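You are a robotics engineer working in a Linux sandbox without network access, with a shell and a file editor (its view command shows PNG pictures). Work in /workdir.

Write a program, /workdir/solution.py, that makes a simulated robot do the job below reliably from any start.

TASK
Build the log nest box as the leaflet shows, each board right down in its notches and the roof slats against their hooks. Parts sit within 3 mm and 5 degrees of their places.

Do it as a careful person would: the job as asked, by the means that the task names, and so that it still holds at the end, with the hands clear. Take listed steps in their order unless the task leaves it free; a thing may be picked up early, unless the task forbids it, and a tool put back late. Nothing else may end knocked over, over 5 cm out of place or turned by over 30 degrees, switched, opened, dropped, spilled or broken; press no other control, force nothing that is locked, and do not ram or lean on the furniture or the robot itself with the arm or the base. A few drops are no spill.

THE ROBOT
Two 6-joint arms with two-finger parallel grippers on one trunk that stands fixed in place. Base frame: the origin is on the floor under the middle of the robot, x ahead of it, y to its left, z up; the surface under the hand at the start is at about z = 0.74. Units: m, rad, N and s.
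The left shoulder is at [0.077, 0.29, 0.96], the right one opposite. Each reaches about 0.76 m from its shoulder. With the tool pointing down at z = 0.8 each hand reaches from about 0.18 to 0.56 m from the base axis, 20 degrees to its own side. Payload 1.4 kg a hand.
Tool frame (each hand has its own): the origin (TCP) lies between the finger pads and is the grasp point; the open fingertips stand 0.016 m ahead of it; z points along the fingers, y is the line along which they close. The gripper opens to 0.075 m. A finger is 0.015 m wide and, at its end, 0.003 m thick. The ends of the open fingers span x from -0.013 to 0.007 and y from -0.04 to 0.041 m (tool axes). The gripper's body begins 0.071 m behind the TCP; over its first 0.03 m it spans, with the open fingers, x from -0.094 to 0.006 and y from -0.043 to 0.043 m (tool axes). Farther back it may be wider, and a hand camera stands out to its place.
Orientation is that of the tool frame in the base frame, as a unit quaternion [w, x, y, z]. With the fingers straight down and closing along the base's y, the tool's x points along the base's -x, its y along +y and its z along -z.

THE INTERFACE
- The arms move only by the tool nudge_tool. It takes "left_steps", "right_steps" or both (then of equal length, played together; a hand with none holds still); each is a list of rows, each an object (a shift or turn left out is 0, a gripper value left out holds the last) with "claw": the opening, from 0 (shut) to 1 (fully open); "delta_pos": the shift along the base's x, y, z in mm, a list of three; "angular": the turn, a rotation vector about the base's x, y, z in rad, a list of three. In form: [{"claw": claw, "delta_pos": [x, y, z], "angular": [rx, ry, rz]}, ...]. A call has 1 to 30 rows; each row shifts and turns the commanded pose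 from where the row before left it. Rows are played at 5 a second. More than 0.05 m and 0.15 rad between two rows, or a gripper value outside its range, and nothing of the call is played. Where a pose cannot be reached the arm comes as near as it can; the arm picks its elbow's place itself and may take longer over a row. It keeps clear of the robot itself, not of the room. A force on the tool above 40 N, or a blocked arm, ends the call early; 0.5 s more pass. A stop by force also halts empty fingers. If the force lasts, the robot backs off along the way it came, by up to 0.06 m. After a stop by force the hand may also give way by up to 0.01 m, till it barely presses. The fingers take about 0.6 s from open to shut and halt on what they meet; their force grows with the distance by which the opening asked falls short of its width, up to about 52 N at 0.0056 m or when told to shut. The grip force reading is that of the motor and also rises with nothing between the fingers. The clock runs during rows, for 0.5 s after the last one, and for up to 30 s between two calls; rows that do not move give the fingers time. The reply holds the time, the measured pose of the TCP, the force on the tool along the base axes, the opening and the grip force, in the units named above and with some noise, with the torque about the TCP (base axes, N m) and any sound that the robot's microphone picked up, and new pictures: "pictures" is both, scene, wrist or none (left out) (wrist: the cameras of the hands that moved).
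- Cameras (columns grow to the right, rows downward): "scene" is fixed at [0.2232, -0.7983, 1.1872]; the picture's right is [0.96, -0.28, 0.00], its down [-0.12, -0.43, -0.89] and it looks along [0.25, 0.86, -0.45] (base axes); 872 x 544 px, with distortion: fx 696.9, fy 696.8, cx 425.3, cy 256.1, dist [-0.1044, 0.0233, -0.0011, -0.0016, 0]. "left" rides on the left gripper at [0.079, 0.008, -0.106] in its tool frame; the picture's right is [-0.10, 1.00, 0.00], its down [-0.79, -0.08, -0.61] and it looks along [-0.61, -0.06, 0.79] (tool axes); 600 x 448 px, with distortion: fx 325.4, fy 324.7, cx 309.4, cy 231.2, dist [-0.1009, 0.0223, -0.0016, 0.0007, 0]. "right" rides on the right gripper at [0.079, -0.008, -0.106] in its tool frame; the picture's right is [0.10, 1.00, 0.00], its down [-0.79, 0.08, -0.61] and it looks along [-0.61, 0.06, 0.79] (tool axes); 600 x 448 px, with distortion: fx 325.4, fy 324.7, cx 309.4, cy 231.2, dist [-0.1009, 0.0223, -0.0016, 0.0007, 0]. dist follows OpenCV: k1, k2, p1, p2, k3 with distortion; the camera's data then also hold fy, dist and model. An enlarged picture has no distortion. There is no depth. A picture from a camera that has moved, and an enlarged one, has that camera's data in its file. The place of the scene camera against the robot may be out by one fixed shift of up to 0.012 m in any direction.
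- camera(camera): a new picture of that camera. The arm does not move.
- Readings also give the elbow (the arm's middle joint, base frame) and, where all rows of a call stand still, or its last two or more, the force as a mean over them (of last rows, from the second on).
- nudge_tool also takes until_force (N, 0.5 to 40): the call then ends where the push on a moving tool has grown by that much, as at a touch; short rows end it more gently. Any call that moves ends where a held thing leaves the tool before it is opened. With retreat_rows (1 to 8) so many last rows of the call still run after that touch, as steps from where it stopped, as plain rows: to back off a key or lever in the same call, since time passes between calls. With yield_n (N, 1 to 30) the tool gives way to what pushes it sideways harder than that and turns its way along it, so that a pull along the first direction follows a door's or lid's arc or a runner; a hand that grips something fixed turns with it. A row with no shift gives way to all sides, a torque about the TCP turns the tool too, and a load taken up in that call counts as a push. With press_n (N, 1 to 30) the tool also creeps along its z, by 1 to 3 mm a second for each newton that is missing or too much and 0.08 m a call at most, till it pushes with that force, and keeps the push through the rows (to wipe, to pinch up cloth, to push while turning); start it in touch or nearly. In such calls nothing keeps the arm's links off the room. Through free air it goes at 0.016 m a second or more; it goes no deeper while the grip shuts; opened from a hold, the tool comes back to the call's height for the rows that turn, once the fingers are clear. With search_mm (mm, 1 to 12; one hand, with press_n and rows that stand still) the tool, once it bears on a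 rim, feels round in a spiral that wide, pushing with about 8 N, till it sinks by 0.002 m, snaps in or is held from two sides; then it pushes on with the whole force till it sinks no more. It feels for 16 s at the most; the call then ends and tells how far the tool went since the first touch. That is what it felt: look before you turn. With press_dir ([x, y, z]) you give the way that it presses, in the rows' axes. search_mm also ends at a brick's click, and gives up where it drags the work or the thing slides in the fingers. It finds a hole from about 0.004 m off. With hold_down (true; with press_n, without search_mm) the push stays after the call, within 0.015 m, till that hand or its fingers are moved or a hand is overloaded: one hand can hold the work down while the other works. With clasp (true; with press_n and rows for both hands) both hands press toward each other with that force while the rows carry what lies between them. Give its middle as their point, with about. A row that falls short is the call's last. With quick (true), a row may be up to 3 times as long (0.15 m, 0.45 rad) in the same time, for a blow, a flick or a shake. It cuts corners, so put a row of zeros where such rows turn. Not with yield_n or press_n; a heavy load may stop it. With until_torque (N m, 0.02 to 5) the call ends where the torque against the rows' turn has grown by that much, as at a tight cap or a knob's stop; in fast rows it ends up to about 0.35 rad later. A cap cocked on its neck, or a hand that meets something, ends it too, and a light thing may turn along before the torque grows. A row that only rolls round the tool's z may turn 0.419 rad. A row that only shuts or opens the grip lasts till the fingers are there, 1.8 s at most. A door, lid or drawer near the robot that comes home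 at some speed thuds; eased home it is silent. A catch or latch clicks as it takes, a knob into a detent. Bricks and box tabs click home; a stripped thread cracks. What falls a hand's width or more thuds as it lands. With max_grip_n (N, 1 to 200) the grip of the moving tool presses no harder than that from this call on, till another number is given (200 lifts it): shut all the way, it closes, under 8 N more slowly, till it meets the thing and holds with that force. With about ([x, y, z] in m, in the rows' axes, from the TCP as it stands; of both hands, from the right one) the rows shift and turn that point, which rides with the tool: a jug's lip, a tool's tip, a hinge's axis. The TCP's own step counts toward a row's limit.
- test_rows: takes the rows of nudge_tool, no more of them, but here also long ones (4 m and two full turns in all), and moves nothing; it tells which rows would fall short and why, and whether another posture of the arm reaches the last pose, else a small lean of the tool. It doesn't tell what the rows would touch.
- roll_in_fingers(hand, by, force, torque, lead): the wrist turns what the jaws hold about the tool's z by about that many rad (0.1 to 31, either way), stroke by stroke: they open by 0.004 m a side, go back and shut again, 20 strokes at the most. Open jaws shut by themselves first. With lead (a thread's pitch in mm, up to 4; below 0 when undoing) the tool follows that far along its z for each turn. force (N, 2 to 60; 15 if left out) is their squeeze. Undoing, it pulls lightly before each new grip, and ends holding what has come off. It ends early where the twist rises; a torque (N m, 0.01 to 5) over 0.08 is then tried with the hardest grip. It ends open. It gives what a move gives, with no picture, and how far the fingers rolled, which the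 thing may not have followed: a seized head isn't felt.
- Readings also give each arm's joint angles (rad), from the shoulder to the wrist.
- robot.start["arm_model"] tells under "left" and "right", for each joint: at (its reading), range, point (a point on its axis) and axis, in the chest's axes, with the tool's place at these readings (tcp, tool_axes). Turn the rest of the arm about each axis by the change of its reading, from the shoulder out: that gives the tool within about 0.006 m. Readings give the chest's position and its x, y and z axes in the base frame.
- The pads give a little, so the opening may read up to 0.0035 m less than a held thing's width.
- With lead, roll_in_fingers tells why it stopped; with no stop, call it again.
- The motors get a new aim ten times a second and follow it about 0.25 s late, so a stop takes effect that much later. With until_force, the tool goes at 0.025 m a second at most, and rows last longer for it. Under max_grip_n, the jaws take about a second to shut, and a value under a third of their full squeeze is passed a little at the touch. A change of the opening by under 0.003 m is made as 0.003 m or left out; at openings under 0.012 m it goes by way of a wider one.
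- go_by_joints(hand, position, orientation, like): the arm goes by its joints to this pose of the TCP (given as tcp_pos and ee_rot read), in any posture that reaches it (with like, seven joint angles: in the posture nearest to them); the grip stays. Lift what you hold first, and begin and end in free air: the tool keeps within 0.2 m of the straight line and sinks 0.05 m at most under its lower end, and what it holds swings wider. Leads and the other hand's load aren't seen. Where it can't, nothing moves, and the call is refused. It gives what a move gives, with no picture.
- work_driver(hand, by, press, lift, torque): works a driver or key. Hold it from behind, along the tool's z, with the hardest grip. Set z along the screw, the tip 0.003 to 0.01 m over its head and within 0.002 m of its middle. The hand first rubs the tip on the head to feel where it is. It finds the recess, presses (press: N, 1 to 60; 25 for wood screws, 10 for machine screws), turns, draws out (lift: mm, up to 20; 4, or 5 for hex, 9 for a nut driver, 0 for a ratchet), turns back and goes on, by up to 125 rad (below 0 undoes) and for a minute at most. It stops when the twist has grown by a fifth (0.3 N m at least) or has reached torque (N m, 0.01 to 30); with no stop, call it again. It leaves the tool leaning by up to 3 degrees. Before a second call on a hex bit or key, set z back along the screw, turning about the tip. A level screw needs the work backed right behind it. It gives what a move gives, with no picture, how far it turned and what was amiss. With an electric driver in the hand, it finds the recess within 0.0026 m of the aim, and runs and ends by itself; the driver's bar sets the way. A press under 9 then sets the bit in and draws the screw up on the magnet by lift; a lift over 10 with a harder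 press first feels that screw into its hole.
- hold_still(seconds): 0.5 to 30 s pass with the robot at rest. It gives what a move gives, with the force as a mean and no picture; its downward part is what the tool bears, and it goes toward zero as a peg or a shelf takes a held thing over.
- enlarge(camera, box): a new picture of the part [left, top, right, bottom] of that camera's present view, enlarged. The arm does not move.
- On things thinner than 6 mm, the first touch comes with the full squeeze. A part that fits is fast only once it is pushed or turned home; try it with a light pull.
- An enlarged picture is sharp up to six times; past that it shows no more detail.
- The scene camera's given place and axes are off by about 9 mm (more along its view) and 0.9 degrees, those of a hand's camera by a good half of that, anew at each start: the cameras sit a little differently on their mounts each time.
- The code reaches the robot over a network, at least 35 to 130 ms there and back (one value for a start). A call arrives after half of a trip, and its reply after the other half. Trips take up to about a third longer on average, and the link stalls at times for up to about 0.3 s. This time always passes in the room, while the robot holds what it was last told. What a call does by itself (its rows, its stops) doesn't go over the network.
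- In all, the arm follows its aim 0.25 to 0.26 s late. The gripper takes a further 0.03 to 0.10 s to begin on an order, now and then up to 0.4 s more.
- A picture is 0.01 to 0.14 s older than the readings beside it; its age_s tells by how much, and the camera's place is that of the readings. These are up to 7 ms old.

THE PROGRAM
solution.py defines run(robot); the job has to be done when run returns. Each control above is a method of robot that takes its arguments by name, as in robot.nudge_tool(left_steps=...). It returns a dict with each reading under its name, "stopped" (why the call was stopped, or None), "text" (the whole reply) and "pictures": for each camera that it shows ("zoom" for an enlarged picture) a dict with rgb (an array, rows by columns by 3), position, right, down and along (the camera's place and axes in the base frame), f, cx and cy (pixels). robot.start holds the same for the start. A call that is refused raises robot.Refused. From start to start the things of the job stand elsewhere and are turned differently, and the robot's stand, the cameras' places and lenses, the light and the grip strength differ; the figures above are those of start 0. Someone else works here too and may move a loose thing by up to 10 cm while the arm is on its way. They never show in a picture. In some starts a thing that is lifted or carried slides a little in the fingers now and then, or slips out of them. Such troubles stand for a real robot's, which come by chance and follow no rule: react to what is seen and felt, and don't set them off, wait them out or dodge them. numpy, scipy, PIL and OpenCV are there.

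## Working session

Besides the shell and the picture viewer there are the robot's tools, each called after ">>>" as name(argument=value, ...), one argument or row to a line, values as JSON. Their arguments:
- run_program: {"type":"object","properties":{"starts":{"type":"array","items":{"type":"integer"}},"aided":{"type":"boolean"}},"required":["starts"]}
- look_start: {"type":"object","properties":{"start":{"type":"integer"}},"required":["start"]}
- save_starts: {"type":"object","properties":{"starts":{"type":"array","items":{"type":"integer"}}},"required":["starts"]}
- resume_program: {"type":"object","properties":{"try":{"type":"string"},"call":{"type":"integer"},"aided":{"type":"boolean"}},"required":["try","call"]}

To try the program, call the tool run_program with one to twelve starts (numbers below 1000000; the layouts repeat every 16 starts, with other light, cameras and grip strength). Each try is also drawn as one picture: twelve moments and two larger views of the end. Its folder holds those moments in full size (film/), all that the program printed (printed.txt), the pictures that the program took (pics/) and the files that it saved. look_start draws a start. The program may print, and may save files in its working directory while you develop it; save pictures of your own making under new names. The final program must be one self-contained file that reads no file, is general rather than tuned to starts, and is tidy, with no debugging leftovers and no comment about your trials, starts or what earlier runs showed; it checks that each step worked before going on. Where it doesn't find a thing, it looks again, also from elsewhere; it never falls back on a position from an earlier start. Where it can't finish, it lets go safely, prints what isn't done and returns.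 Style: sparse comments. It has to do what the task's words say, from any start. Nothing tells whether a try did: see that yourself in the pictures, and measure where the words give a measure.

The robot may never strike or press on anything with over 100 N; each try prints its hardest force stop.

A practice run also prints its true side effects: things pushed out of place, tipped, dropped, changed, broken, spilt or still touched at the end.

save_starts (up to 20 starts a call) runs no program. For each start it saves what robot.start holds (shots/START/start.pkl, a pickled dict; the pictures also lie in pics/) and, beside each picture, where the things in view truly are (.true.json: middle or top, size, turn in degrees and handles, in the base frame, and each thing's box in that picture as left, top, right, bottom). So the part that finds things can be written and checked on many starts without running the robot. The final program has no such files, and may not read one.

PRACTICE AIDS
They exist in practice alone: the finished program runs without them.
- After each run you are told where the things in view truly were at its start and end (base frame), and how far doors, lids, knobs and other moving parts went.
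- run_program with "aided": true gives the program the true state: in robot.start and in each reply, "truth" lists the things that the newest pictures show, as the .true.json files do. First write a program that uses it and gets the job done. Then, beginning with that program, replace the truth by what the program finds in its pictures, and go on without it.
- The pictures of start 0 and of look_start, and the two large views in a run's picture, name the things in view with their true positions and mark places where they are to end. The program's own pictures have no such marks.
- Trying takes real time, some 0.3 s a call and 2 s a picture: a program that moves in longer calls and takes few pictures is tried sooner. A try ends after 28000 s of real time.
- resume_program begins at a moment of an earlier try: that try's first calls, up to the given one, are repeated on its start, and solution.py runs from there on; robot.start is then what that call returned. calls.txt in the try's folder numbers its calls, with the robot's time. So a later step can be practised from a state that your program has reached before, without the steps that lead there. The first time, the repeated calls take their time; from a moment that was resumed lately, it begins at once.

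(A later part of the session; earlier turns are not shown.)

```bash
cd /workdir && ls && wc -l src/*.py && cat build.py && cat src/a_kin.py src/b_shapes.py
```

```text
build.py
pics
runs
shots
solution.py
src
start0
tmp
  175 src/a_kin.py
  180 src/b_shapes.py
  302 src/c_vision.py
   62 src/d_belief.py
  165 src/e_arm.py
  248 src/f_bench.py
  235 src/g_plan.py
  387 src/h_build.py
 1754 total
"""build.py [final | dev | EXPERIMENT.py] [RUN CALL to resume from]: joins src/*.py into solution.py"""
import glob,re,sys
mode=sys.argv[1] if len(sys.argv)>1 else 'dev'
s=''.join(open(f).read() for f in sorted(glob.glob('/workdir/src/[a-z]_*.py')))
if mode=='final':
    s=re.sub(r'(?m)^ *if DEBUG: .*\n','',s); assert 'DEBUG' not in s
else:
    if mode!='dev': s+='\n\n'+open(mode).read()
    if len(sys.argv)>2: s+='\nSTATE=(%s,%r)\n'%(sys.argv[3],open(f'/workdir/runs/{sys.argv[2]}/state_{sys.argv[3]}.txt').read())
    s+=open('/workdir/tmp/hooks.py').read()
compile(s,'solution.py','exec'); open('/workdir/solution.py','w').write(s); print(len(s.splitlines()),'lines')
import collections
import contextlib
import functools
import itertools
import math

import cv2
import numpy as np
from scipy.linalg import block_diag
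from scipy.optimize import linear_sum_assignment
from scipy.sparse.csgraph import shortest_path
from scipy.spatial import ConvexHull
from scipy.spatial.transform import Rotation

MM = 1e-3
DEG = math.pi / 180
X, Y, Z = np.eye(3)
MAT = 0.75
RANDOM = np.random.default_rng(0)


# ---------------------------------------------------------------- rigid motions

def pose(p=(0, 0, 0), R=np.eye(3)):
    T = np.zeros(np.shape(p)[:-1] + (4, 4))
    T[..., :3, :3], T[..., :3, 3], T[..., 3, 3] = R, p, 1
    return T


def shift(x=0.0, y=0.0, z=0.0):
    return pose((x, y, z))


def turn(vector):
    return pose(R=cv2.Rodrigues(np.asarray(vector, float))[0])


def inv(T):
    return pose(-T[:3, :3].T @ T[:3, 3], T[:3, :3].T)


def apply(T, points):
    return np.asarray(points) @ T[:3, :3].T + T[:3, 3]


def rotvec(R):
    return Rotation.from_matrix(R[:3, :3]).as_rotvec()


def nudged(T, d):
    """T shifted by d[:3] and turned about its own origin by d[3:], both in base axes."""
    return pose(T[:3, 3] + d[:3], turn(d[3:])[:3, :3] @ T[:3, :3])


def difference(A, B):
    """The d for which nudged(B, d) is A."""
    return np.r_[A[:3, 3] - B[:3, 3], rotvec(A[:3, :3] @ B[:3, :3].T)]


def between(A, B, count):
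    d = difference(B, A)
    return [nudged(A, d * k / count) for k in range(1, count + 1)]


def norm(v):
    return float(np.linalg.norm(v))


def wrap(angle):
    return (angle + math.pi) % (2 * math.pi) - math.pi


def heading(T):
    return math.atan2(T[1, 0], T[0, 0])


def level(x, y, z, yaw):
    return shift(x, y, z) @ turn(Z * yaw)


def sites_on_mat(xs, ys, degrees):
    x, y, yaw = np.reshape(np.meshgrid(xs, ys, degrees, indexing="ij"), (3, -1))
    return pose(np.c_[x, y, np.full(len(x), MAT)], Rotation.from_rotvec(np.outer(yaw * DEG, Z)).as_matrix())


def scatter(mm, degrees):
    """The covariance of a pose known to so many millimetres and degrees (one number or three each)."""
    return np.diag(np.r_[np.full(3, MM) * mm, np.full(3, DEG) * degrees] ** 2)


def carry(lever):
    """Turns a small motion of a body at one point into its motion at another."""
    C = np.eye(6)
    C[:3, 3:] = np.cross(lever, np.eye(3))
    return C


def spun(T):
    return np.kron(np.eye(2), T[:3, :3])


DOWN = pose(R=np.diag([-1.0, 1.0, -1.0]))


# ---------------------------------------------------------------- arm kinematics

class Chain:
    """Forward and inverse kinematics of one arm, from the model that the robot reports."""
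    JOINTS = [0, 1, 3, 4, 5, 6]

    def __init__(self, model, chest):
        at, point, axis, limits = (np.array(model[k], float)[self.JOINTS] for k in ("at", "point", "axis", "range"))
        axis /= np.linalg.norm(axis, axis=1, keepdims=True)
        self.low, self.high = limits.T
        self.point, self.axis = np.zeros((6, 3)), np.zeros((6, 3))
        T = pose(chest)
        for j in range(6):
            self.point[j], self.axis[j] = apply(T, point[j]), np.round(T[:3, :3] @ axis[j])
            T = T @ pose(point[j]) @ turn(-at[j] * axis[j]) @ pose(-point[j])
        self.twists = np.array([pose(np.cross(p, a), np.cross(np.eye(3), a)) for p, a in zip(self.point, self.axis)])
        self.twists[:, 3, 3] = 0
        self.tool = T @ pose(model["tcp"], np.array(model["tool_axes"]).T)
        self.tool[:3, :3] = np.round(self.tool[:3, :3])
        self.wrist = np.array([self.point[5, 0], *self.point[4, 1:]])
        self.wrist_in_tool = apply(inv(self.tool), self.wrist)
        self.links = [(b - a)[[0, 2]] for a, b in zip(self.point[1:4], [*self.point[2:4], self.wrist])]

    def stages(self, q):
        q = np.asarray(q)[..., None, None]
        steps = np.eye(4) + np.sin(q) * self.twists + (1 - np.cos(q)) * (self.twists @ self.twists)
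        return np.array(list(itertools.accumulate(np.moveaxis(steps, -3, 0), np.matmul)))

    def forward(self, q):
        """The tool's pose for any array of joint angles."""
        return self.stages(q)[-1] @ self.tool

    def frames(self, q):
        """The tool's pose, and a point and the axis of every joint."""
        stages = self.stages(q)
        points, axes = np.einsum("jab,kjb->kja", stages[:, :3, :3], [self.point, self.axis])
        return stages[-1] @ self.tool, points + stages[:, :3, 3], axes

    def solve(self, T):
        """Elbow-up joint angles for any array of tool poses, and the reach (m) that each leaves to spare."""
        R = T[..., :3, :3]
        w = T[..., :3, 3] + R @ self.wrist_in_tool - self.point[0]
        swing = np.arctan2(w[..., 1], w[..., 0])
        out = np.cos(swing)[..., None] * R[..., 0, :] + np.sin(swing)[..., None] * R[..., 1, :]
        side = np.cos(swing)[..., None] * R[..., 1, :] - np.sin(swing)[..., None] * R[..., 0, :]
        sign = self.tool[1, 2]
        q5 = np.arccos(np.clip(side[..., 2] * sign, -1, 1))
        pitch = np.arctan2(out[..., 2], R[..., 2, 2]) % (2 * math.pi)
        q6 = np.arctan2(side[..., 0], side[..., 1]) * self.axis[5, 1] * sign
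        (a, b, c), tilt = [norm(v) for v in self.links], [math.atan2(*v) for v in self.links]
        r = np.hypot(w[..., 0], w[..., 1]) - (self.point[1, 0] - self.point[0, 0]) - c * np.sin(pitch + tilt[2])
        h = w[..., 2] - (self.point[1, 2] - self.point[0, 2]) - c * np.cos(pitch + tilt[2])
        bend = np.arccos(np.clip((r * r + h * h - a * a - b * b) / (2 * a * b), -1, 1))
        q2 = np.arctan2(r, h) - np.arctan2(b * np.sin(bend), a + b * np.cos(bend)) - tilt[0]
        q3 = bend + tilt[0] - tilt[1]
        q = np.stack([swing * self.axis[0, 2], q2, q3, pitch - q2 - q3, q5, q6], -1)
        return q, a + b - np.hypot(r, h)

    def inverse(self, T):
        return self.solve(T)[0]

    def forearm(self, T):
        """Points along the forearm, from the elbow to the wrist, for an array of tool poses."""
        q = self.inverse(T)
        points = [self.point[1] - self.point[0]]
        for (out, up), angle in zip(self.links, np.cumsum(q[..., 1:4], -1).T):
            c, s = np.cos(angle), np.sin(angle)
            points.append(points[-1] + np.stack([out * c + up * s, 0 * c, up * c - out * s], -1))
        points = np.concatenate([np.linspace(points[1], points[2], 6), points[3][None]])
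        swing = q[..., 0] * self.axis[0, 2]
        return self.point[0] + np.stack([points[..., 0] * np.cos(swing), points[..., 0] * np.sin(swing), points[..., 2]], -1)


# ---------------------------------------------------------------- shapes of the parts and the hand (mm)

SHADE = np.array([[1 / 3, 1, 0], [1 / 3, -1, 1], [1 / 3, 0, -1]])


class Shape:
    """A union of convex pieces, the edges that a camera can see on it, and the ways in which it can lie.

    Its shades are ranges of log brightness, red over green and green over blue, all against the mat's.
    """

    def __init__(self, name, shades, pieces, edges=(), rests=(), count=1):
        self.name, self.count, self.shades = name, count, np.array(shades).T
        self.tone = np.r_[self.shades[1, 0] - 0.3, self.shades.mean(0)[1:]] @ np.linalg.inv(SHADE)
        self.edges = np.array(edges, float).reshape(-1, 2, 3) * MM
        hulls = [np.unique(np.round(ConvexHull(np.array(p, float) * MM).equations, 7), axis=0) for p in pieces]
        most = max(len(h) for h in hulls)
        self.planes = np.array([np.vstack([h] + [h[:1]] * (most - len(h))) for h in hulls])
        self.pieces = [np.array(p, float) * MM for p in pieces]
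        self.corners = np.unique(np.vstack(self.pieces), axis=0)
        self.low, self.high = self.corners.min(0), self.corners.max(0)
        self.twins = np.array([np.eye(4), turn(Z * math.pi)])
        rolls = [turn(X * a * DEG) for a in rests]
        self.rests = [shift(z=-apply(R, self.corners)[:, 2].min()) @ R for R in rolls]

    def skin(self):
        """Points all over the shape, about 12 mm apart."""
        lines = [np.linspace(a, b, int(norm(b - a) / 0.004) + 2)
                 for piece in self.pieces for a, b in itertools.combinations(piece, 2)]
        points = np.vstack([self.corners] + lines)
        first = np.unique(np.floor(points / 0.012), axis=0, return_index=True)[1]
        return points[np.union1d(first, np.arange(len(self.corners)))]

    def core(self):
        return np.vstack([p.mean(0) + k * (p - p.mean(0)) for p in self.pieces for k in (0.2, 0.45, 0.7)])

    def like(self, tone):
        shade = tone @ SHADE
        return np.all((shade > self.shades[0]) & (shade < self.shades[1]), -1)

    def distance(self, points):
        """A lower bound of each point's distance from the shape; negative inside."""
        return (self.planes[..., :3] @ points.T + self.planes[..., 3:]).max(1).min(0)


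def extrude(profile, axis, a, b):
    return [np.insert(np.array(p, float), axis, w) for w in (a, b) for p in profile]


def outline(profile, axis, a, b):
    v, n = extrude(profile, axis, a, b), len(profile)
    return [(v[k + i], v[k + (i + 1) % n]) for k in (0, n) for i in range(n)] + [(v[i], v[n + i]) for i in range(n)]


def rect(u0, u1, v0, v1):
    return [(u0, v0), (u1, v0), (u1, v1), (u0, v1)]


def mirrored(half):
    return half + [(-u, v) for u, v in reversed(half)]


def notch(z, inward, depth=10):
    """The profile of one notch in an edge at height z, from the middle of the board outward."""
    return [(44, z), (45.5, z + 1.5 * inward), (45.5, z + depth * inward),
            (58.5, z + depth * inward), (58.5, z + 1.5 * inward), (60, z)]


def log_pieces(z0, z1, web0, web1, y):
    spans = [(-45.5, 45.5, z0, z1), (58.5, 72, z0, z1), (-72, -58.5, z0, z1), (-72, 72, web0, web1)]
    return [extrude(rect(*s), 1, y - 6, y + 6) for s in spans]


def make_board():
    h = 19.8
    profile = mirrored(notch(-h, 1) + [(72, -h), (72, h)] + notch(h, -1)[::-1])
    pieces = log_pieces(-h, h, 10 - h, h - 10, 0)
    board = Shape("wall board", ((-0.8, 0.9), (0.125, 0.48), (0.06, 0.24)), pieces, outline(profile, 1, -6, 6), (0, 90), 10)
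    board.twins = np.vstack([board.twins, board.twins @ turn(X * math.pi)])
    return board


def make_floor():
    plate, sill = rect(-81.7, 81.7, -81.7, 81.7), mirrored([(72, 15), (72, 35)] + notch(35, -1)[::-1])
    pieces, edges = [extrude(plate, 2, 0, 15)], outline(plate, 2, 0, 15)
    for y in (-52, 52):
        pieces += log_pieces(15, 35, 15, 25, y)
        edges += outline(sill, 1, y - 6, y + 6)
    return Shape("floor", ((-0.6, 0.7), (0.23, 0.41), (0.13, 0.27)), pieces, edges, (0,))


def make_gable():
    hook = [(72, 8), (74.2, 8), (80.5, 20.5), (76.6, 23.4), (72, 17)]
    profile = mirrored(notch(0, 1) + [(72, 0)] + hook + [(6.5, 62.8), (6.5, 52.8)])
    halves = [[(6.5, 10), (72, 10), (72, 17), (6.5, 62.8)], hook, rect(58.5, 72, 0, 10)]
    flats = halves + [[(-u, v) for u, v in p] for p in halves] + [rect(-45.5, 45.5, 0, 10), rect(-6.5, 6.5, 10, 52.8)]
    pieces, shades = [extrude(p, 1, -6, 6) for p in flats], ((-0.3, 1.1), (0.03, 0.26), (-0.16, 0.09))
    return Shape("gable", shades, pieces, outline(profile, 1, -6, 6), (0, 90), 2)


def make_slat():
    plate, batten = rect(-76, 76, -19, 19), rect(-43.5, 43.5, -11, 11)
    pieces = [extrude(plate, 2, 0, 10), extrude(batten, 2, -4, 0)]
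    return Shape("roof slat", ((-0.8, 0.6), (-0.33, -0.015), (0.035, 0.27)), pieces, outline(plate, 2, 0, 10), (0, 180), 4)


def make_ridge():
    cap, keel = [(-21, 24.6), (21, 24.6), (21, 33.2), (0, 40.6), (-21, 33.2)], mirrored(notch(0, 1, 8) + [(72, 0), (72, 24.6)])
    pieces = [extrude(cap, 0, -78, 78)] + log_pieces(0, 24.6, 8, 24.6, 0)
    edges = outline(cap, 0, -78, 78) + outline(keel, 1, -6, 6)
    return Shape("ridge", ((-1.0, 0.35), (0.2, 0.39), (0.01, 0.125)), pieces, edges, (0, 58.6, 160.6))


@functools.lru_cache(None)
def make_hand(gap):
    """The gripper in its tool frame, open by gap. A finger's sections are (z, back, inner face, outer face)."""
    sections = [(16, -3.8, 0, 2.6), (9, -11.1, 0, 3.9), (-11, -28.6, 0.7, 7.4), (-48, -62.1, 3.2, 22.8), (-62, -72, 3.5, 25)]
    pieces, edges = [], []
    for side in (-1, 1):
        rings = [[(x, side * (gap / 2 + y), z) for x, y in rect(back, 6.7, inner, outer)]
                 for z, back, inner, outer in sections]
        pieces += [a + b for a, b in zip(rings, rings[1:])]
        edges += [(a[k], b[k]) for a, b in zip(rings, rings[1:4]) for k in range(3)] + [rings[0][1:3]]
    wide = max(gap / 2 + 25, 45)
    pieces += [extrude(rect(-94, 6.7, -wide, wide), 2, -100, -62), extrude(rect(-85, 0, -40, 40), 2, -210, -100),
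               extrude(rect(52, 108, -30, 30), 2, -145, -92)]
    return Shape("hand", ((-0.9, -0.1), (0.08, 0.16), (-0.12, -0.04)), pieces, edges)


def make_solid(name, *boxes):
    return Shape(name, make_hand(75).shades.T, [extrude(rect(*box[:4]), 2, *box[4:]) for box in boxes])


LIMB = make_solid("limb", (-38, 38, -38, 38, -38, 38))
TRUNK = make_solid("trunk", (-200, 160, -480, 480, 600, 868), (0, 118, 240, 360, 868, 1000), (0, 118, -360, -240, 868, 1000))
BOARD, FLOOR, GABLE, SLAT, RIDGE = KIT = make_board(), make_floor(), make_gable(), make_slat(), make_ridge()


class Body:
    """A shape at a pose, perhaps riding on a parent."""

    def __init__(self, shape, T, parent=None):
        self.shape, self.T, self.parent = shape, T, parent
        self.trust, self.doubts, self.buried = 0.0, 0, False
        self.local = inv(parent.T) @ T if parent else T

    def levers(self):
        return spun(self.parent.T) if self.parent else np.eye(6)

    def correct(self, d):
        self.local = nudged(self.local, d)

    def refresh(self):
        self.T = self.parent.T @ self.local if self.parent else self.local


def clearance(shape, poses, bodies):
    """For each pose of a shape, how far it stays from the bodies (0.03 m at most)."""
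    poses = np.asarray(poses)
    room = np.full(len(poses), 0.03)
    reach = np.linalg.norm(shape.corners, axis=1).max() + 0.03
    for body in bodies:
        box, local = body.shape, inv(body.T) @ poses
        close = np.flatnonzero(np.maximum(box.low - local[:, :3, 3], local[:, :3, 3] - box.high).max(1) < reach)
        points = shape.skin @ local[close, :3, :3].transpose(0, 2, 1) + local[close, None, :3, 3]
        near = np.nonzero(np.all((points > box.low - 0.03) & (points < box.high + 0.03), 2))
        np.minimum.at(room, close[near[0]], box.distance(points[near]))
    return room


def overlap(a, b):
    """Whether two bodies take up the same room."""
    if norm(a.T[:3, 3] - b.T[:3, 3]) > 0.2:
        return False
    inside = [np.mean(q.shape.distance(apply(inv(q.T) @ p.T, p.shape.core)) < 0) for p, q in ((a, b), (b, a))]
    return max(inside) > 0.08
```

```bash
cd /workdir && cat src/h_build.py | head -420
```

```text
# ---------------------------------------------------------------- the job

ENTRY = 0.027
LOOKOUTS = [(0.30, 0.12, 0.97, -25, 0), (0.42, 0.16, 0.97, -40, -10), (0.44, 0.36, 0.97, 20, -10), (0.26, 0.36, 0.97, 0, 0)]
REST = (0.22, 0.5, 0.97, 45, 0)
SPOTS = [np.array([x, y, MAT]) for x in (0.27, 0.42, 0.57) for y in np.arange(-0.42, 0.43, 0.14)]
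NEARBY = np.array(list(itertools.product(np.arange(-3, 4) * 0.7 * MM, repeat=2)))


def stance(arm, x, y, z, yaw, lean):
    return level(x, arm.sign * y, z, arm.sign * yaw * DEG) @ DOWN @ turn(Y * lean * DEG)


def misfit(part, slot):
    """How a part on the floor is off its slot, in the slot's axes, and the twin pose that it is nearest to."""
    errors = [difference(inv(slot.local) @ part.local @ twin, np.eye(4)) for twin in part.shape.twins]
    k = np.argmin([norm(e[3:]) for e in errors])
    return errors[k], part.shape.twins[k]


def sits(part, slot):
    error = misfit(part, slot)[0]
    return part.shape is slot.shape and norm(error[:3]) < (0.005 if part.buried else 0.003) and norm(error[3:]) < 4 * DEG


@contextlib.contextmanager
def attempt(arm, tool):
    """Makes the arm reluctant to go for this tool pose again if what follows fails."""
    try:
        yield
    except Slipped:
        arm.setbacks.append(tool)
        raise


class Builder:
    def __init__(self, robot):
        self.bench = Bench(robot)
        self.arms, self.belief, self.look = self.bench.arms, self.bench.belief, self.bench.look

    @property
    def floor(self):
        return max((p for p in self.bench.parts if p.shape is FLOOR), key=lambda p: p.trust, default=None)

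    def sitting(self, slot):
        return next((p for p in self.bench.family(self.floor)[1:] if sits(p, slot)), None) if self.floor else None

    def open_slots(self):
        return [slot for slot in SLOTS if not self.sitting(slot)]

    def loose(self):
        placed = [self.sitting(slot) for slot in SLOTS]
        return [p for p in self.bench.parts if p.shape is not FLOOR and p not in placed and p.trust > 15]

    def obstacles(self, *apart):
        return [p for p in self.bench.parts if not isinstance(p.parent, Arm) and p not in apart]

    # ------------------------------------------------------------ going and looking

    def travel(self, arm, goal, gap=None):
        hand, other = make_hand(round(max(arm.gap, gap or 0) / MM)), self.bench.other(arm)
        obstacles = self.obstacles() + other.bodies(other.T) + [other.held] * bool(other.held)
        stopped = arm.move(*find_route(arm, goal, hand, obstacles), gap=gap)
        if arm.held:
            self.belief.blur(arm.held, scatter((2, 0.1, 2), (0.3, 3, 0.2)))
            self.check_hold(arm)
        if stopped:
            raise Slipped(f"the {arm.side} arm was stopped: {stopped}")

    def park(self, arm):
        if norm(arm.T[:3, 3] - stance(arm, *REST)[:3, 3]) > 0.03:
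            self.travel(arm, stance(arm, *REST))

    def survey(self):
        for arm in self.arms:
            self.look(arm, fingers=True)
        for arm in self.arms:
            self.park(self.bench.other(arm))
            for lookout in LOOKOUTS:
                self.travel(arm, stance(arm, *lookout))
                self.look(arm, search=True, fingers=True)
        self.bench.prune()
        self.bench.last_lost = np.array([0.6, 0, MAT])
        if DEBUG: DEBUG('survey', *[s.name for s in self.bench.missing()])

    def inspect(self, spot, distance=0.23):
        """Looks at a spot from close by with the hand that is better placed for it."""
        views = [find_vantage(arm, spot, distance, self.obstacles()) + (arm,) for arm in self.arms]
        _, tool, arm = min(views, key=lambda v: v[0])
        if DEBUG: DEBUG('inspect', spot / MM, arm.side, tool)
        if tool is not None:
            self.park(self.bench.other(arm))
            self.travel(arm, tool, 0.075)
            self.look(arm, search=True)

    def search(self):
        """Looks over the table until no part is missing, beginning where one was lost."""
        first, self.bench.last_lost = self.bench.last_lost, None
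        spots = SPOTS if first is None else [np.r_[first[:2], MAT]] + sorted(SPOTS, key=lambda s: norm(s - first))
        for spot in spots:
            if not self.bench.missing():
                break
            self.inspect(spot)
        self.bench.prune()
        self.bench.last_lost = None

    # ------------------------------------------------------------ taking and letting go

    def check_hold(self, arm):
        if arm.gap < arm.width - 0.005:
            part, arm.held = arm.held, None
            self.bench.forget(part)
            raise Slipped(f"a {part.shape.name} slipped out of the {arm.side} hand")

    def grasp(self, hold, part, away):
        """Goes to a part, looks at it once more, and shuts the fingers on it."""
        arm, grasp, twin = hold
        planned = part.T @ twin @ grasp.tool
        with attempt(arm, planned):
            self.travel(arm, away(planned, HOVER), grasp.opening)
        seen = self.look(arm)
        tool = part.T @ twin @ grasp.tool
        if DEBUG: DEBUG('take', arm.side, part.shape.name, part.T, 'tool', tool, 'moved', difference(tool, planned)[:3] / MM)
        with attempt(arm, tool):
            if part not in seen:
                raise Slipped(f"the {part.shape.name} is not where it was")
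        if norm(difference(tool, planned)[:3]) > 0.012:
            raise Slipped(f"the {part.shape.name} has moved")
        with attempt(arm, tool):
            arm.glide(away(tool, 0.03), away(tool, -0.001))
            if arm.miss(tool) > 0.002 or part.shape is SLAT or part.T[2, 2] < 0.9:
                arm.allow_for_lag(0.8, 1)
                arm.glide(tool)
            error = difference(inv(arm.T) @ part.T @ twin, inv(grasp.tool))
            if arm.miss(tool) < 0.005:
                arm.grip(0)
            if DEBUG: DEBUG('  gap', arm.gap / MM, error[:3] / MM, error[3:] / DEG)
            if not -0.004 < arm.gap - grasp.width < 0.003:
                arm.grip(grasp.opening)
                arm.glide(away(tool, HOVER))
                raise Slipped(f"the fingers missed the {part.shape.name}")
        local = nudged(inv(grasp.tool), error * [1, 0, 1, 0.3, 1, 0])
        self.bench.attach(part, arm, local, scatter((1.5, 0.3, 1.5), (1, 1.5, 0.4)))
        arm.held, arm.width, part.doubts = part, arm.gap, 0

    def take(self, hold, part):
        self.park(self.bench.other(hold.arm))
        self.grasp(hold, part, raised)
        hold.arm.glide(raised(hold.arm.T, HOVER + 0.002))
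        self.check_hold(hold.arm)

    def hand_over(self, giver, wishes):
        part, taker = giver.held, self.bench.other(giver)
        self.look(giver)
        _, tool, hold = find_meeting(giver, taker, part.shape, part.local, wishes, self.obstacles())
        if hold is None:
            raise Slipped(f"the hands cannot pass the {part.shape.name}")
        with attempt(giver, tool):
            self.travel(giver, tool)
            self.look(giver)
            self.grasp(hold, part, backed)
        giver.held = None
        giver.grip(giver.width + 0.009)
        giver.glide(backed(giver.T, 1.5 * HOVER))
        self.belief.blur(part, scatter((2, 0.1, 2), (0.3, 3, 0.2)))
        self.park(giver)

    def release(self, arm, parent, margin, covariance):
        part, arm.held = arm.held, None
        self.bench.attach(part, parent, inv(parent.T) @ part.T if parent else part.T, covariance)
        arm.grip(arm.width + margin)
        arm.glide(raised(arm.T, HOVER))
        return part

    def set_down(self, arm, T):
        """Stands what the hand holds on the mat."""
        with attempt(arm, T @ inv(arm.held.local)):
            self.travel(arm, raised(T @ inv(arm.held.local), HOVER))
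        self.look(arm)
        tool = T @ inv(arm.held.local)
        arm.glide(raised(tool, 0.015))
        arm.glide(raised(tool, -0.003), step=0.006)
        self.check_hold(arm)
        part = self.release(arm, None, 0.016, ON_MAT / 25)
        part.local = T
        self.belief.refresh()
        self.look(arm)
        if DEBUG: DEBUG('set down', part.T, T)

    def put_aside(self, arm):
        """Lays what the hand holds on a free part of the mat, if possible within reach of both hands."""
        part, obstacles = arm.held, self.obstacles()
        sites = sites_on_mat(np.arange(0.27, 0.5, 0.025), np.arange(-0.3, 0.31, 0.025), np.arange(0, 360, 20))
        poses = (sites[:, None, None] @ np.array(part.shape.rests)[:, None] @ part.shape.twins).reshape(-1, 4, 4)
        tools = poses @ inv(part.local)
        costs = strain(arm, tools, 0.008) + 4 * (tools[:, 2, 2] + 1) + 5 * np.abs(poses[:, 1, 3])
        poses, tools, costs = (a[np.isfinite(costs)] for a in (poses, tools, costs))
        costs += 25 * (1 - self.bench.bare(part, poses))
        some = np.flatnonzero(clearance(part.shape, poses, obstacles) > 0.02)
        some = some[np.argsort(costs[some])[:400]]
        if len(some):
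            theirs = reach_costs(self.bench.other(arm), part.shape, poses[some], PICKUPS).min((1, 2))
            costs = costs[some] + np.minimum(theirs, 4) + crowding(arm, arm.width + 0.02, tools[some], obstacles)
        if not len(some) or np.isinf(costs.min()):
            raise Slipped(f"there is no room to lay the {part.shape.name} down")
        self.set_down(arm, poses[some[costs.argmin()]])

    def site_floor(self):
        """Moves the floor to where both arms can build on it, unless it lies well enough."""
        floor = self.floor
        sites = sites_on_mat(np.arange(0.27, 0.5, 0.015), np.arange(-0.12, 0.13, 0.015), np.arange(0, 180, 10))
        sites = sites[self.bench.bare(floor, sites) > 0.985]
        sites = np.concatenate([[floor.T], RANDOM.permutation(sites)[:400]])
        picks = [grasp_costs(arm, FLOOR, floor.T, self.obstacles(floor)) for arm in self.arms]
        places = [reach_costs(arm, FLOOR, sites) for arm in self.arms]
        ways = np.array([a[:, None] + b[:, None] for a, b in zip(picks, places)]).swapaxes(0, 1)
        costs = site_costs(self.arms, sites, self.loose()) + np.r_[0, 3 + 0.5 * ways[1:].min((1, 2, 3, 4))]
        best = costs.argmin()
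        if DEBUG: DEBUG('sites', len(sites), floor.T, costs[0], sites[best], costs[best])
        if best:
            a, pick, place, g = np.unravel_index(ways[best].argmin(), ways[best].shape)
            self.take(Hold(self.arms[a], GRASPS[FLOOR][g], FLOOR.twins[pick]), floor)
            self.set_down(self.arms[a], sites[best] @ FLOOR.twins[place])

    # ------------------------------------------------------------ fitting parts into the house

    def supports(self, slot):
        """The two parts that a slot's part rests on, each with the slot that it sits in."""
        return [(self.sitting(s), s) for s in SLOTS if s.stage == min(slot.stage - 1, 5) and self.sitting(s)]

    def seat(self, slot):
        """The slot's pose, following the play in the notches of the parts under it."""
        moved = np.zeros((2, 3))
        for part, below in self.supports(slot):
            end = int((inv(slot.local) @ below.local)[0, 3] > 0)
            joint = np.array([0.104 * end - 0.052, 0, -0.015 * (slot.shape is BOARD)])
            moved[end] = apply(inv(slot.local) @ part.local @ misfit(part, below)[1] @ inv(below.local) @ slot.local, joint) - joint
        along, across = moved.mean(0)[:2] * [0.4 if slot.shape is SLAT else 1, 1]
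        return self.floor.T @ slot.local @ level(along, across, 0, (moved[1, 1] - moved[0, 1]) / 0.104)

    def look_after_touch(self, arm, slot):
        self.belief.blur(self.floor, scatter((1, 1, 0), (0, 0, 0.5)))
        for part, _ in self.supports(slot):
            self.belief.blur(part, spun(part.local) @ scatter((0.3, 0.4, 0.2), (0.8, 0.1, 0.2)) @ spun(part.local).T)
        if arm.held:
            self.check_hold(arm)
            self.belief.blur(arm.held, scatter((1, 0.1, 1), (0.3, 1.5, 0.2)))
        return self.look(arm)

    def place(self, arm, slot):
        part, floor = arm.held, self.floor
        tools = floor.T @ slot.local @ part.shape.twins @ inv(part.local)
        costs = strain(arm, tools, -0.003) + np.minimum(crowding(arm, arm.width + 0.009, tools, self.obstacles()), 10)
        twin = part.shape.twins[costs.argmin()]
        if np.isinf(costs.min()):
            raise Slipped(f"the {arm.side} hand cannot reach the {part.shape.name}'s place")

        def seat():
            return self.seat(slot) @ shift(y=slot.spare) @ twin @ shift(0.4 * MM)

        def tool(height, aside=(0, 0)):
            return raised(seat() @ shift(*aside) @ inv(part.local), height)

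        with attempt(arm, tool(0)):
            self.travel(arm, tool(HOVER))
            self.look(arm)
            if not floor.doubts and not part.doubts:
                arm.glide(tool(ENTRY))
            seen = self.look(arm)
            self.check_hold(arm)
            if DEBUG: DEBUG('  entry', part in seen, floor in seen, 'off', difference(inv(seat()) @ part.T, np.eye(4))[:3] / MM)
            if part not in seen or floor.doubts:
                raise Slipped(f"the {part.shape.name} or the house is not where it should be")
            arm.allow_for_lag(0.6)
            arm.glide(tool(ENTRY - 0.005), tool(-0.007), step=0.008)
            misses = []
            while True:
                self.look_after_touch(arm, slot)
                off = difference(inv(seat()) @ part.T, np.eye(4))
                if DEBUG: DEBUG('  down', off[:3] / MM, off[3:] / DEG, arm.force, 'play', (inv(floor.T @ slot.local) @ self.seat(slot))[:2, 3] / MM)
                if off[2] + 0.05 * abs(off[4]) < 0.003:
                    break
                misses.append(off[:2])
                if len(misses) > 10:
                    arm.glide(tool(HOVER))
                    raise Slipped(f"the {part.shape.name} would not go down")
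                aside = min(NEARBY, key=lambda a: (norm(a) / 0.0015) ** 2 + sum(2.5 * 0.5 ** (norm(a - m) / MM) ** 2 for m in misses))
                arm.allow_for_lag(0.9)
                above = tool(off[2] + 0.05 * abs(off[4]) + 0.009, aside)
                arm.glide(above, above, above, tool(-0.007, aside), step=0.008)
        self.release(arm, floor, 0.009 if part.shape is SLAT else 0.016, scatter(1.2, 1.2))
        self.belief.blur(part, spun(slot.local) @ scatter((0, slot.spare / MM / 2, 0), 0) @ spun(slot.local).T)
        self.look_after_touch(arm, slot)
        if DEBUG: DEBUG('  placed', misfit(part, slot)[0][:3] / MM, misfit(part, slot)[0][3:] / DEG, part.doubts, floor.T)
        if not sits(part, slot):
            raise Slipped(f"the {part.shape.name} does not sit right")
        for lower, _ in self.supports(slot):
            lower.buried = True

    def choose(self, slots):
        """The next slot to fill, the part for it, and each arm's costs of picking and placing it."""
        slots = [s for s in slots if s.shape is slots[0].shape]
        shape, stage, floor = slots[0].shape, slots[0].stage, self.floor
        parts = [p for p in self.loose() if p.shape is shape]
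        house = [p for p in self.bench.family(floor) if p not in parts]
        picks = [np.array([grasp_costs(arm, shape, p.T, self.obstacles(p), PICKUPS) for p in parts]) for arm in self.arms]
        places = [np.array([grasp_costs(arm, shape, floor.T @ s.local, house) if s.stage == stage
                            else reach_costs(arm, shape, floor.T @ s.local) for s in slots]) for arm in self.arms]
        near = np.array([max(0.4 - norm(p.T[:2, 3] - floor.T[:2, 3]), 0) + 9 * (p.parent is floor) for p in parts])
        costs = transfer_costs([c.min(1) for c in picks], [c.min(1) for c in places])
        pairs = zip(*linear_sum_assignment(costs + np.outer(near, [2 * s.stage - 20 for s in slots])))
        pairs = [(i, j) for i, j in pairs if slots[j].stage == stage and costs[i, j] < HOPELESS]
        if not pairs:
            self.inspect(RANDOM.choice(parts).T[:3, 3])
            raise Slipped(f"no {shape.name} can be brought to its place")
        i, j = max(pairs, key=lambda pair: near[pair[0]])
        if DEBUG: DEBUG('choose', shape.name, stage, costs[i, j])
        return slots[j], parts[i], [c[i] for c in picks], [c[j].min(0) for c in places]

    def fill(self, slot, part, picks, places):
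        """Brings a part to its slot with one hand, by way of the other hand, or at first only to where that one can reach it."""
        grasps, picks, count = PICKUPS[part.shape], np.array(picks), len(GRASPS[part.shape])
        wishes = np.minimum(places[::-1], [g.cost + 2 * HANDOVER for g in GRASPS[part.shape]])
        costs = picks + 2 * HANDOVER
        costs[..., :count] = np.minimum(costs[..., :count], picks[..., :count] + np.array(places)[:, None])
        costs[..., count:] = np.inf
        for a, twin, g in zip(*np.unravel_index(np.argsort(np.where(np.isinf(costs), picks, np.inf), None)[:16], costs.shape)):
            if g >= count and np.isfinite(picks[a, twin, g]):
                meeting = find_meeting(self.arms[a], self.arms[1 - a], part.shape, inv(grasps[g].tool), wishes[a], self.obstacles(part))
                costs[a, twin, g] = picks[a, twin, g] + HANDOVER + 0.5 * meeting[0]
        a, twin, g = np.unravel_index(costs.argmin(), costs.shape)
        if np.isinf(costs.min()):
            raise Slipped(f"neither hand can take the {part.shape.name}")
        arm = self.arms[a]
        self.take(Hold(arm, grasps[g], part.shape.twins[twin]), part)
        if g >= count:
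            self.hand_over(arm, wishes[a])
            self.place(self.bench.other(arm), slot)
        elif np.isfinite(places[a][g]):
            self.place(arm, slot)

    def step(self):
        holding, slots = [arm for arm in self.arms if arm.held], self.open_slots()
        doubted = [p for p in self.bench.parts if p.doubts and not p.buried]
        if holding:
            self.park(self.bench.other(holding[0]))
            self.put_aside(holding[0])
        elif doubted:
            self.inspect(doubted[0].T[:3, 3])
            if doubted[0].doubts > 3 and doubted[0].parent:
                self.bench.forget(doubted[0])
        elif self.bench.last_lost is not None:
            self.search()
        elif not self.floor or not any(p.shape is slots[0].shape for p in self.loose()):
            self.search()
            if not self.floor or not any(p.shape is slots[0].shape for p in self.loose()):
                raise Slipped(f"no {slots[0].shape.name if self.floor else FLOOR.name} was found")
        elif not self.bench.sited:
            self.site_floor()
            self.bench.sited = True
        else:
            self.fill(*self.choose(slots))

    def build(self):
        troubles = 0
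        for _ in range(60):
            if not self.open_slots() or troubles >= 5:
                break
            try:
                self.step()
            except Slipped as trouble:
                print(trouble)
                if DEBUG: DEBUG('TROUBLE', trouble)
                troubles += 1
        for k in range(2):
            self.inspect(apply(self.floor.T, [0.03 - 0.06 * k, 0, 0.15]))
        if DEBUG: DEBUG('end', len(self.open_slots()), *[misfit(self.sitting(s), s)[0][:3] / MM for s in SLOTS[10:] if self.sitting(s)])
        for arm in self.arms:
            self.park(arm)


def run(robot):
    builder = Builder(robot)
    builder.survey()
    builder.build()
```

```bash
cd /workdir && cat src/h_build.py | tail -n +421
```

```text
(no output)
```

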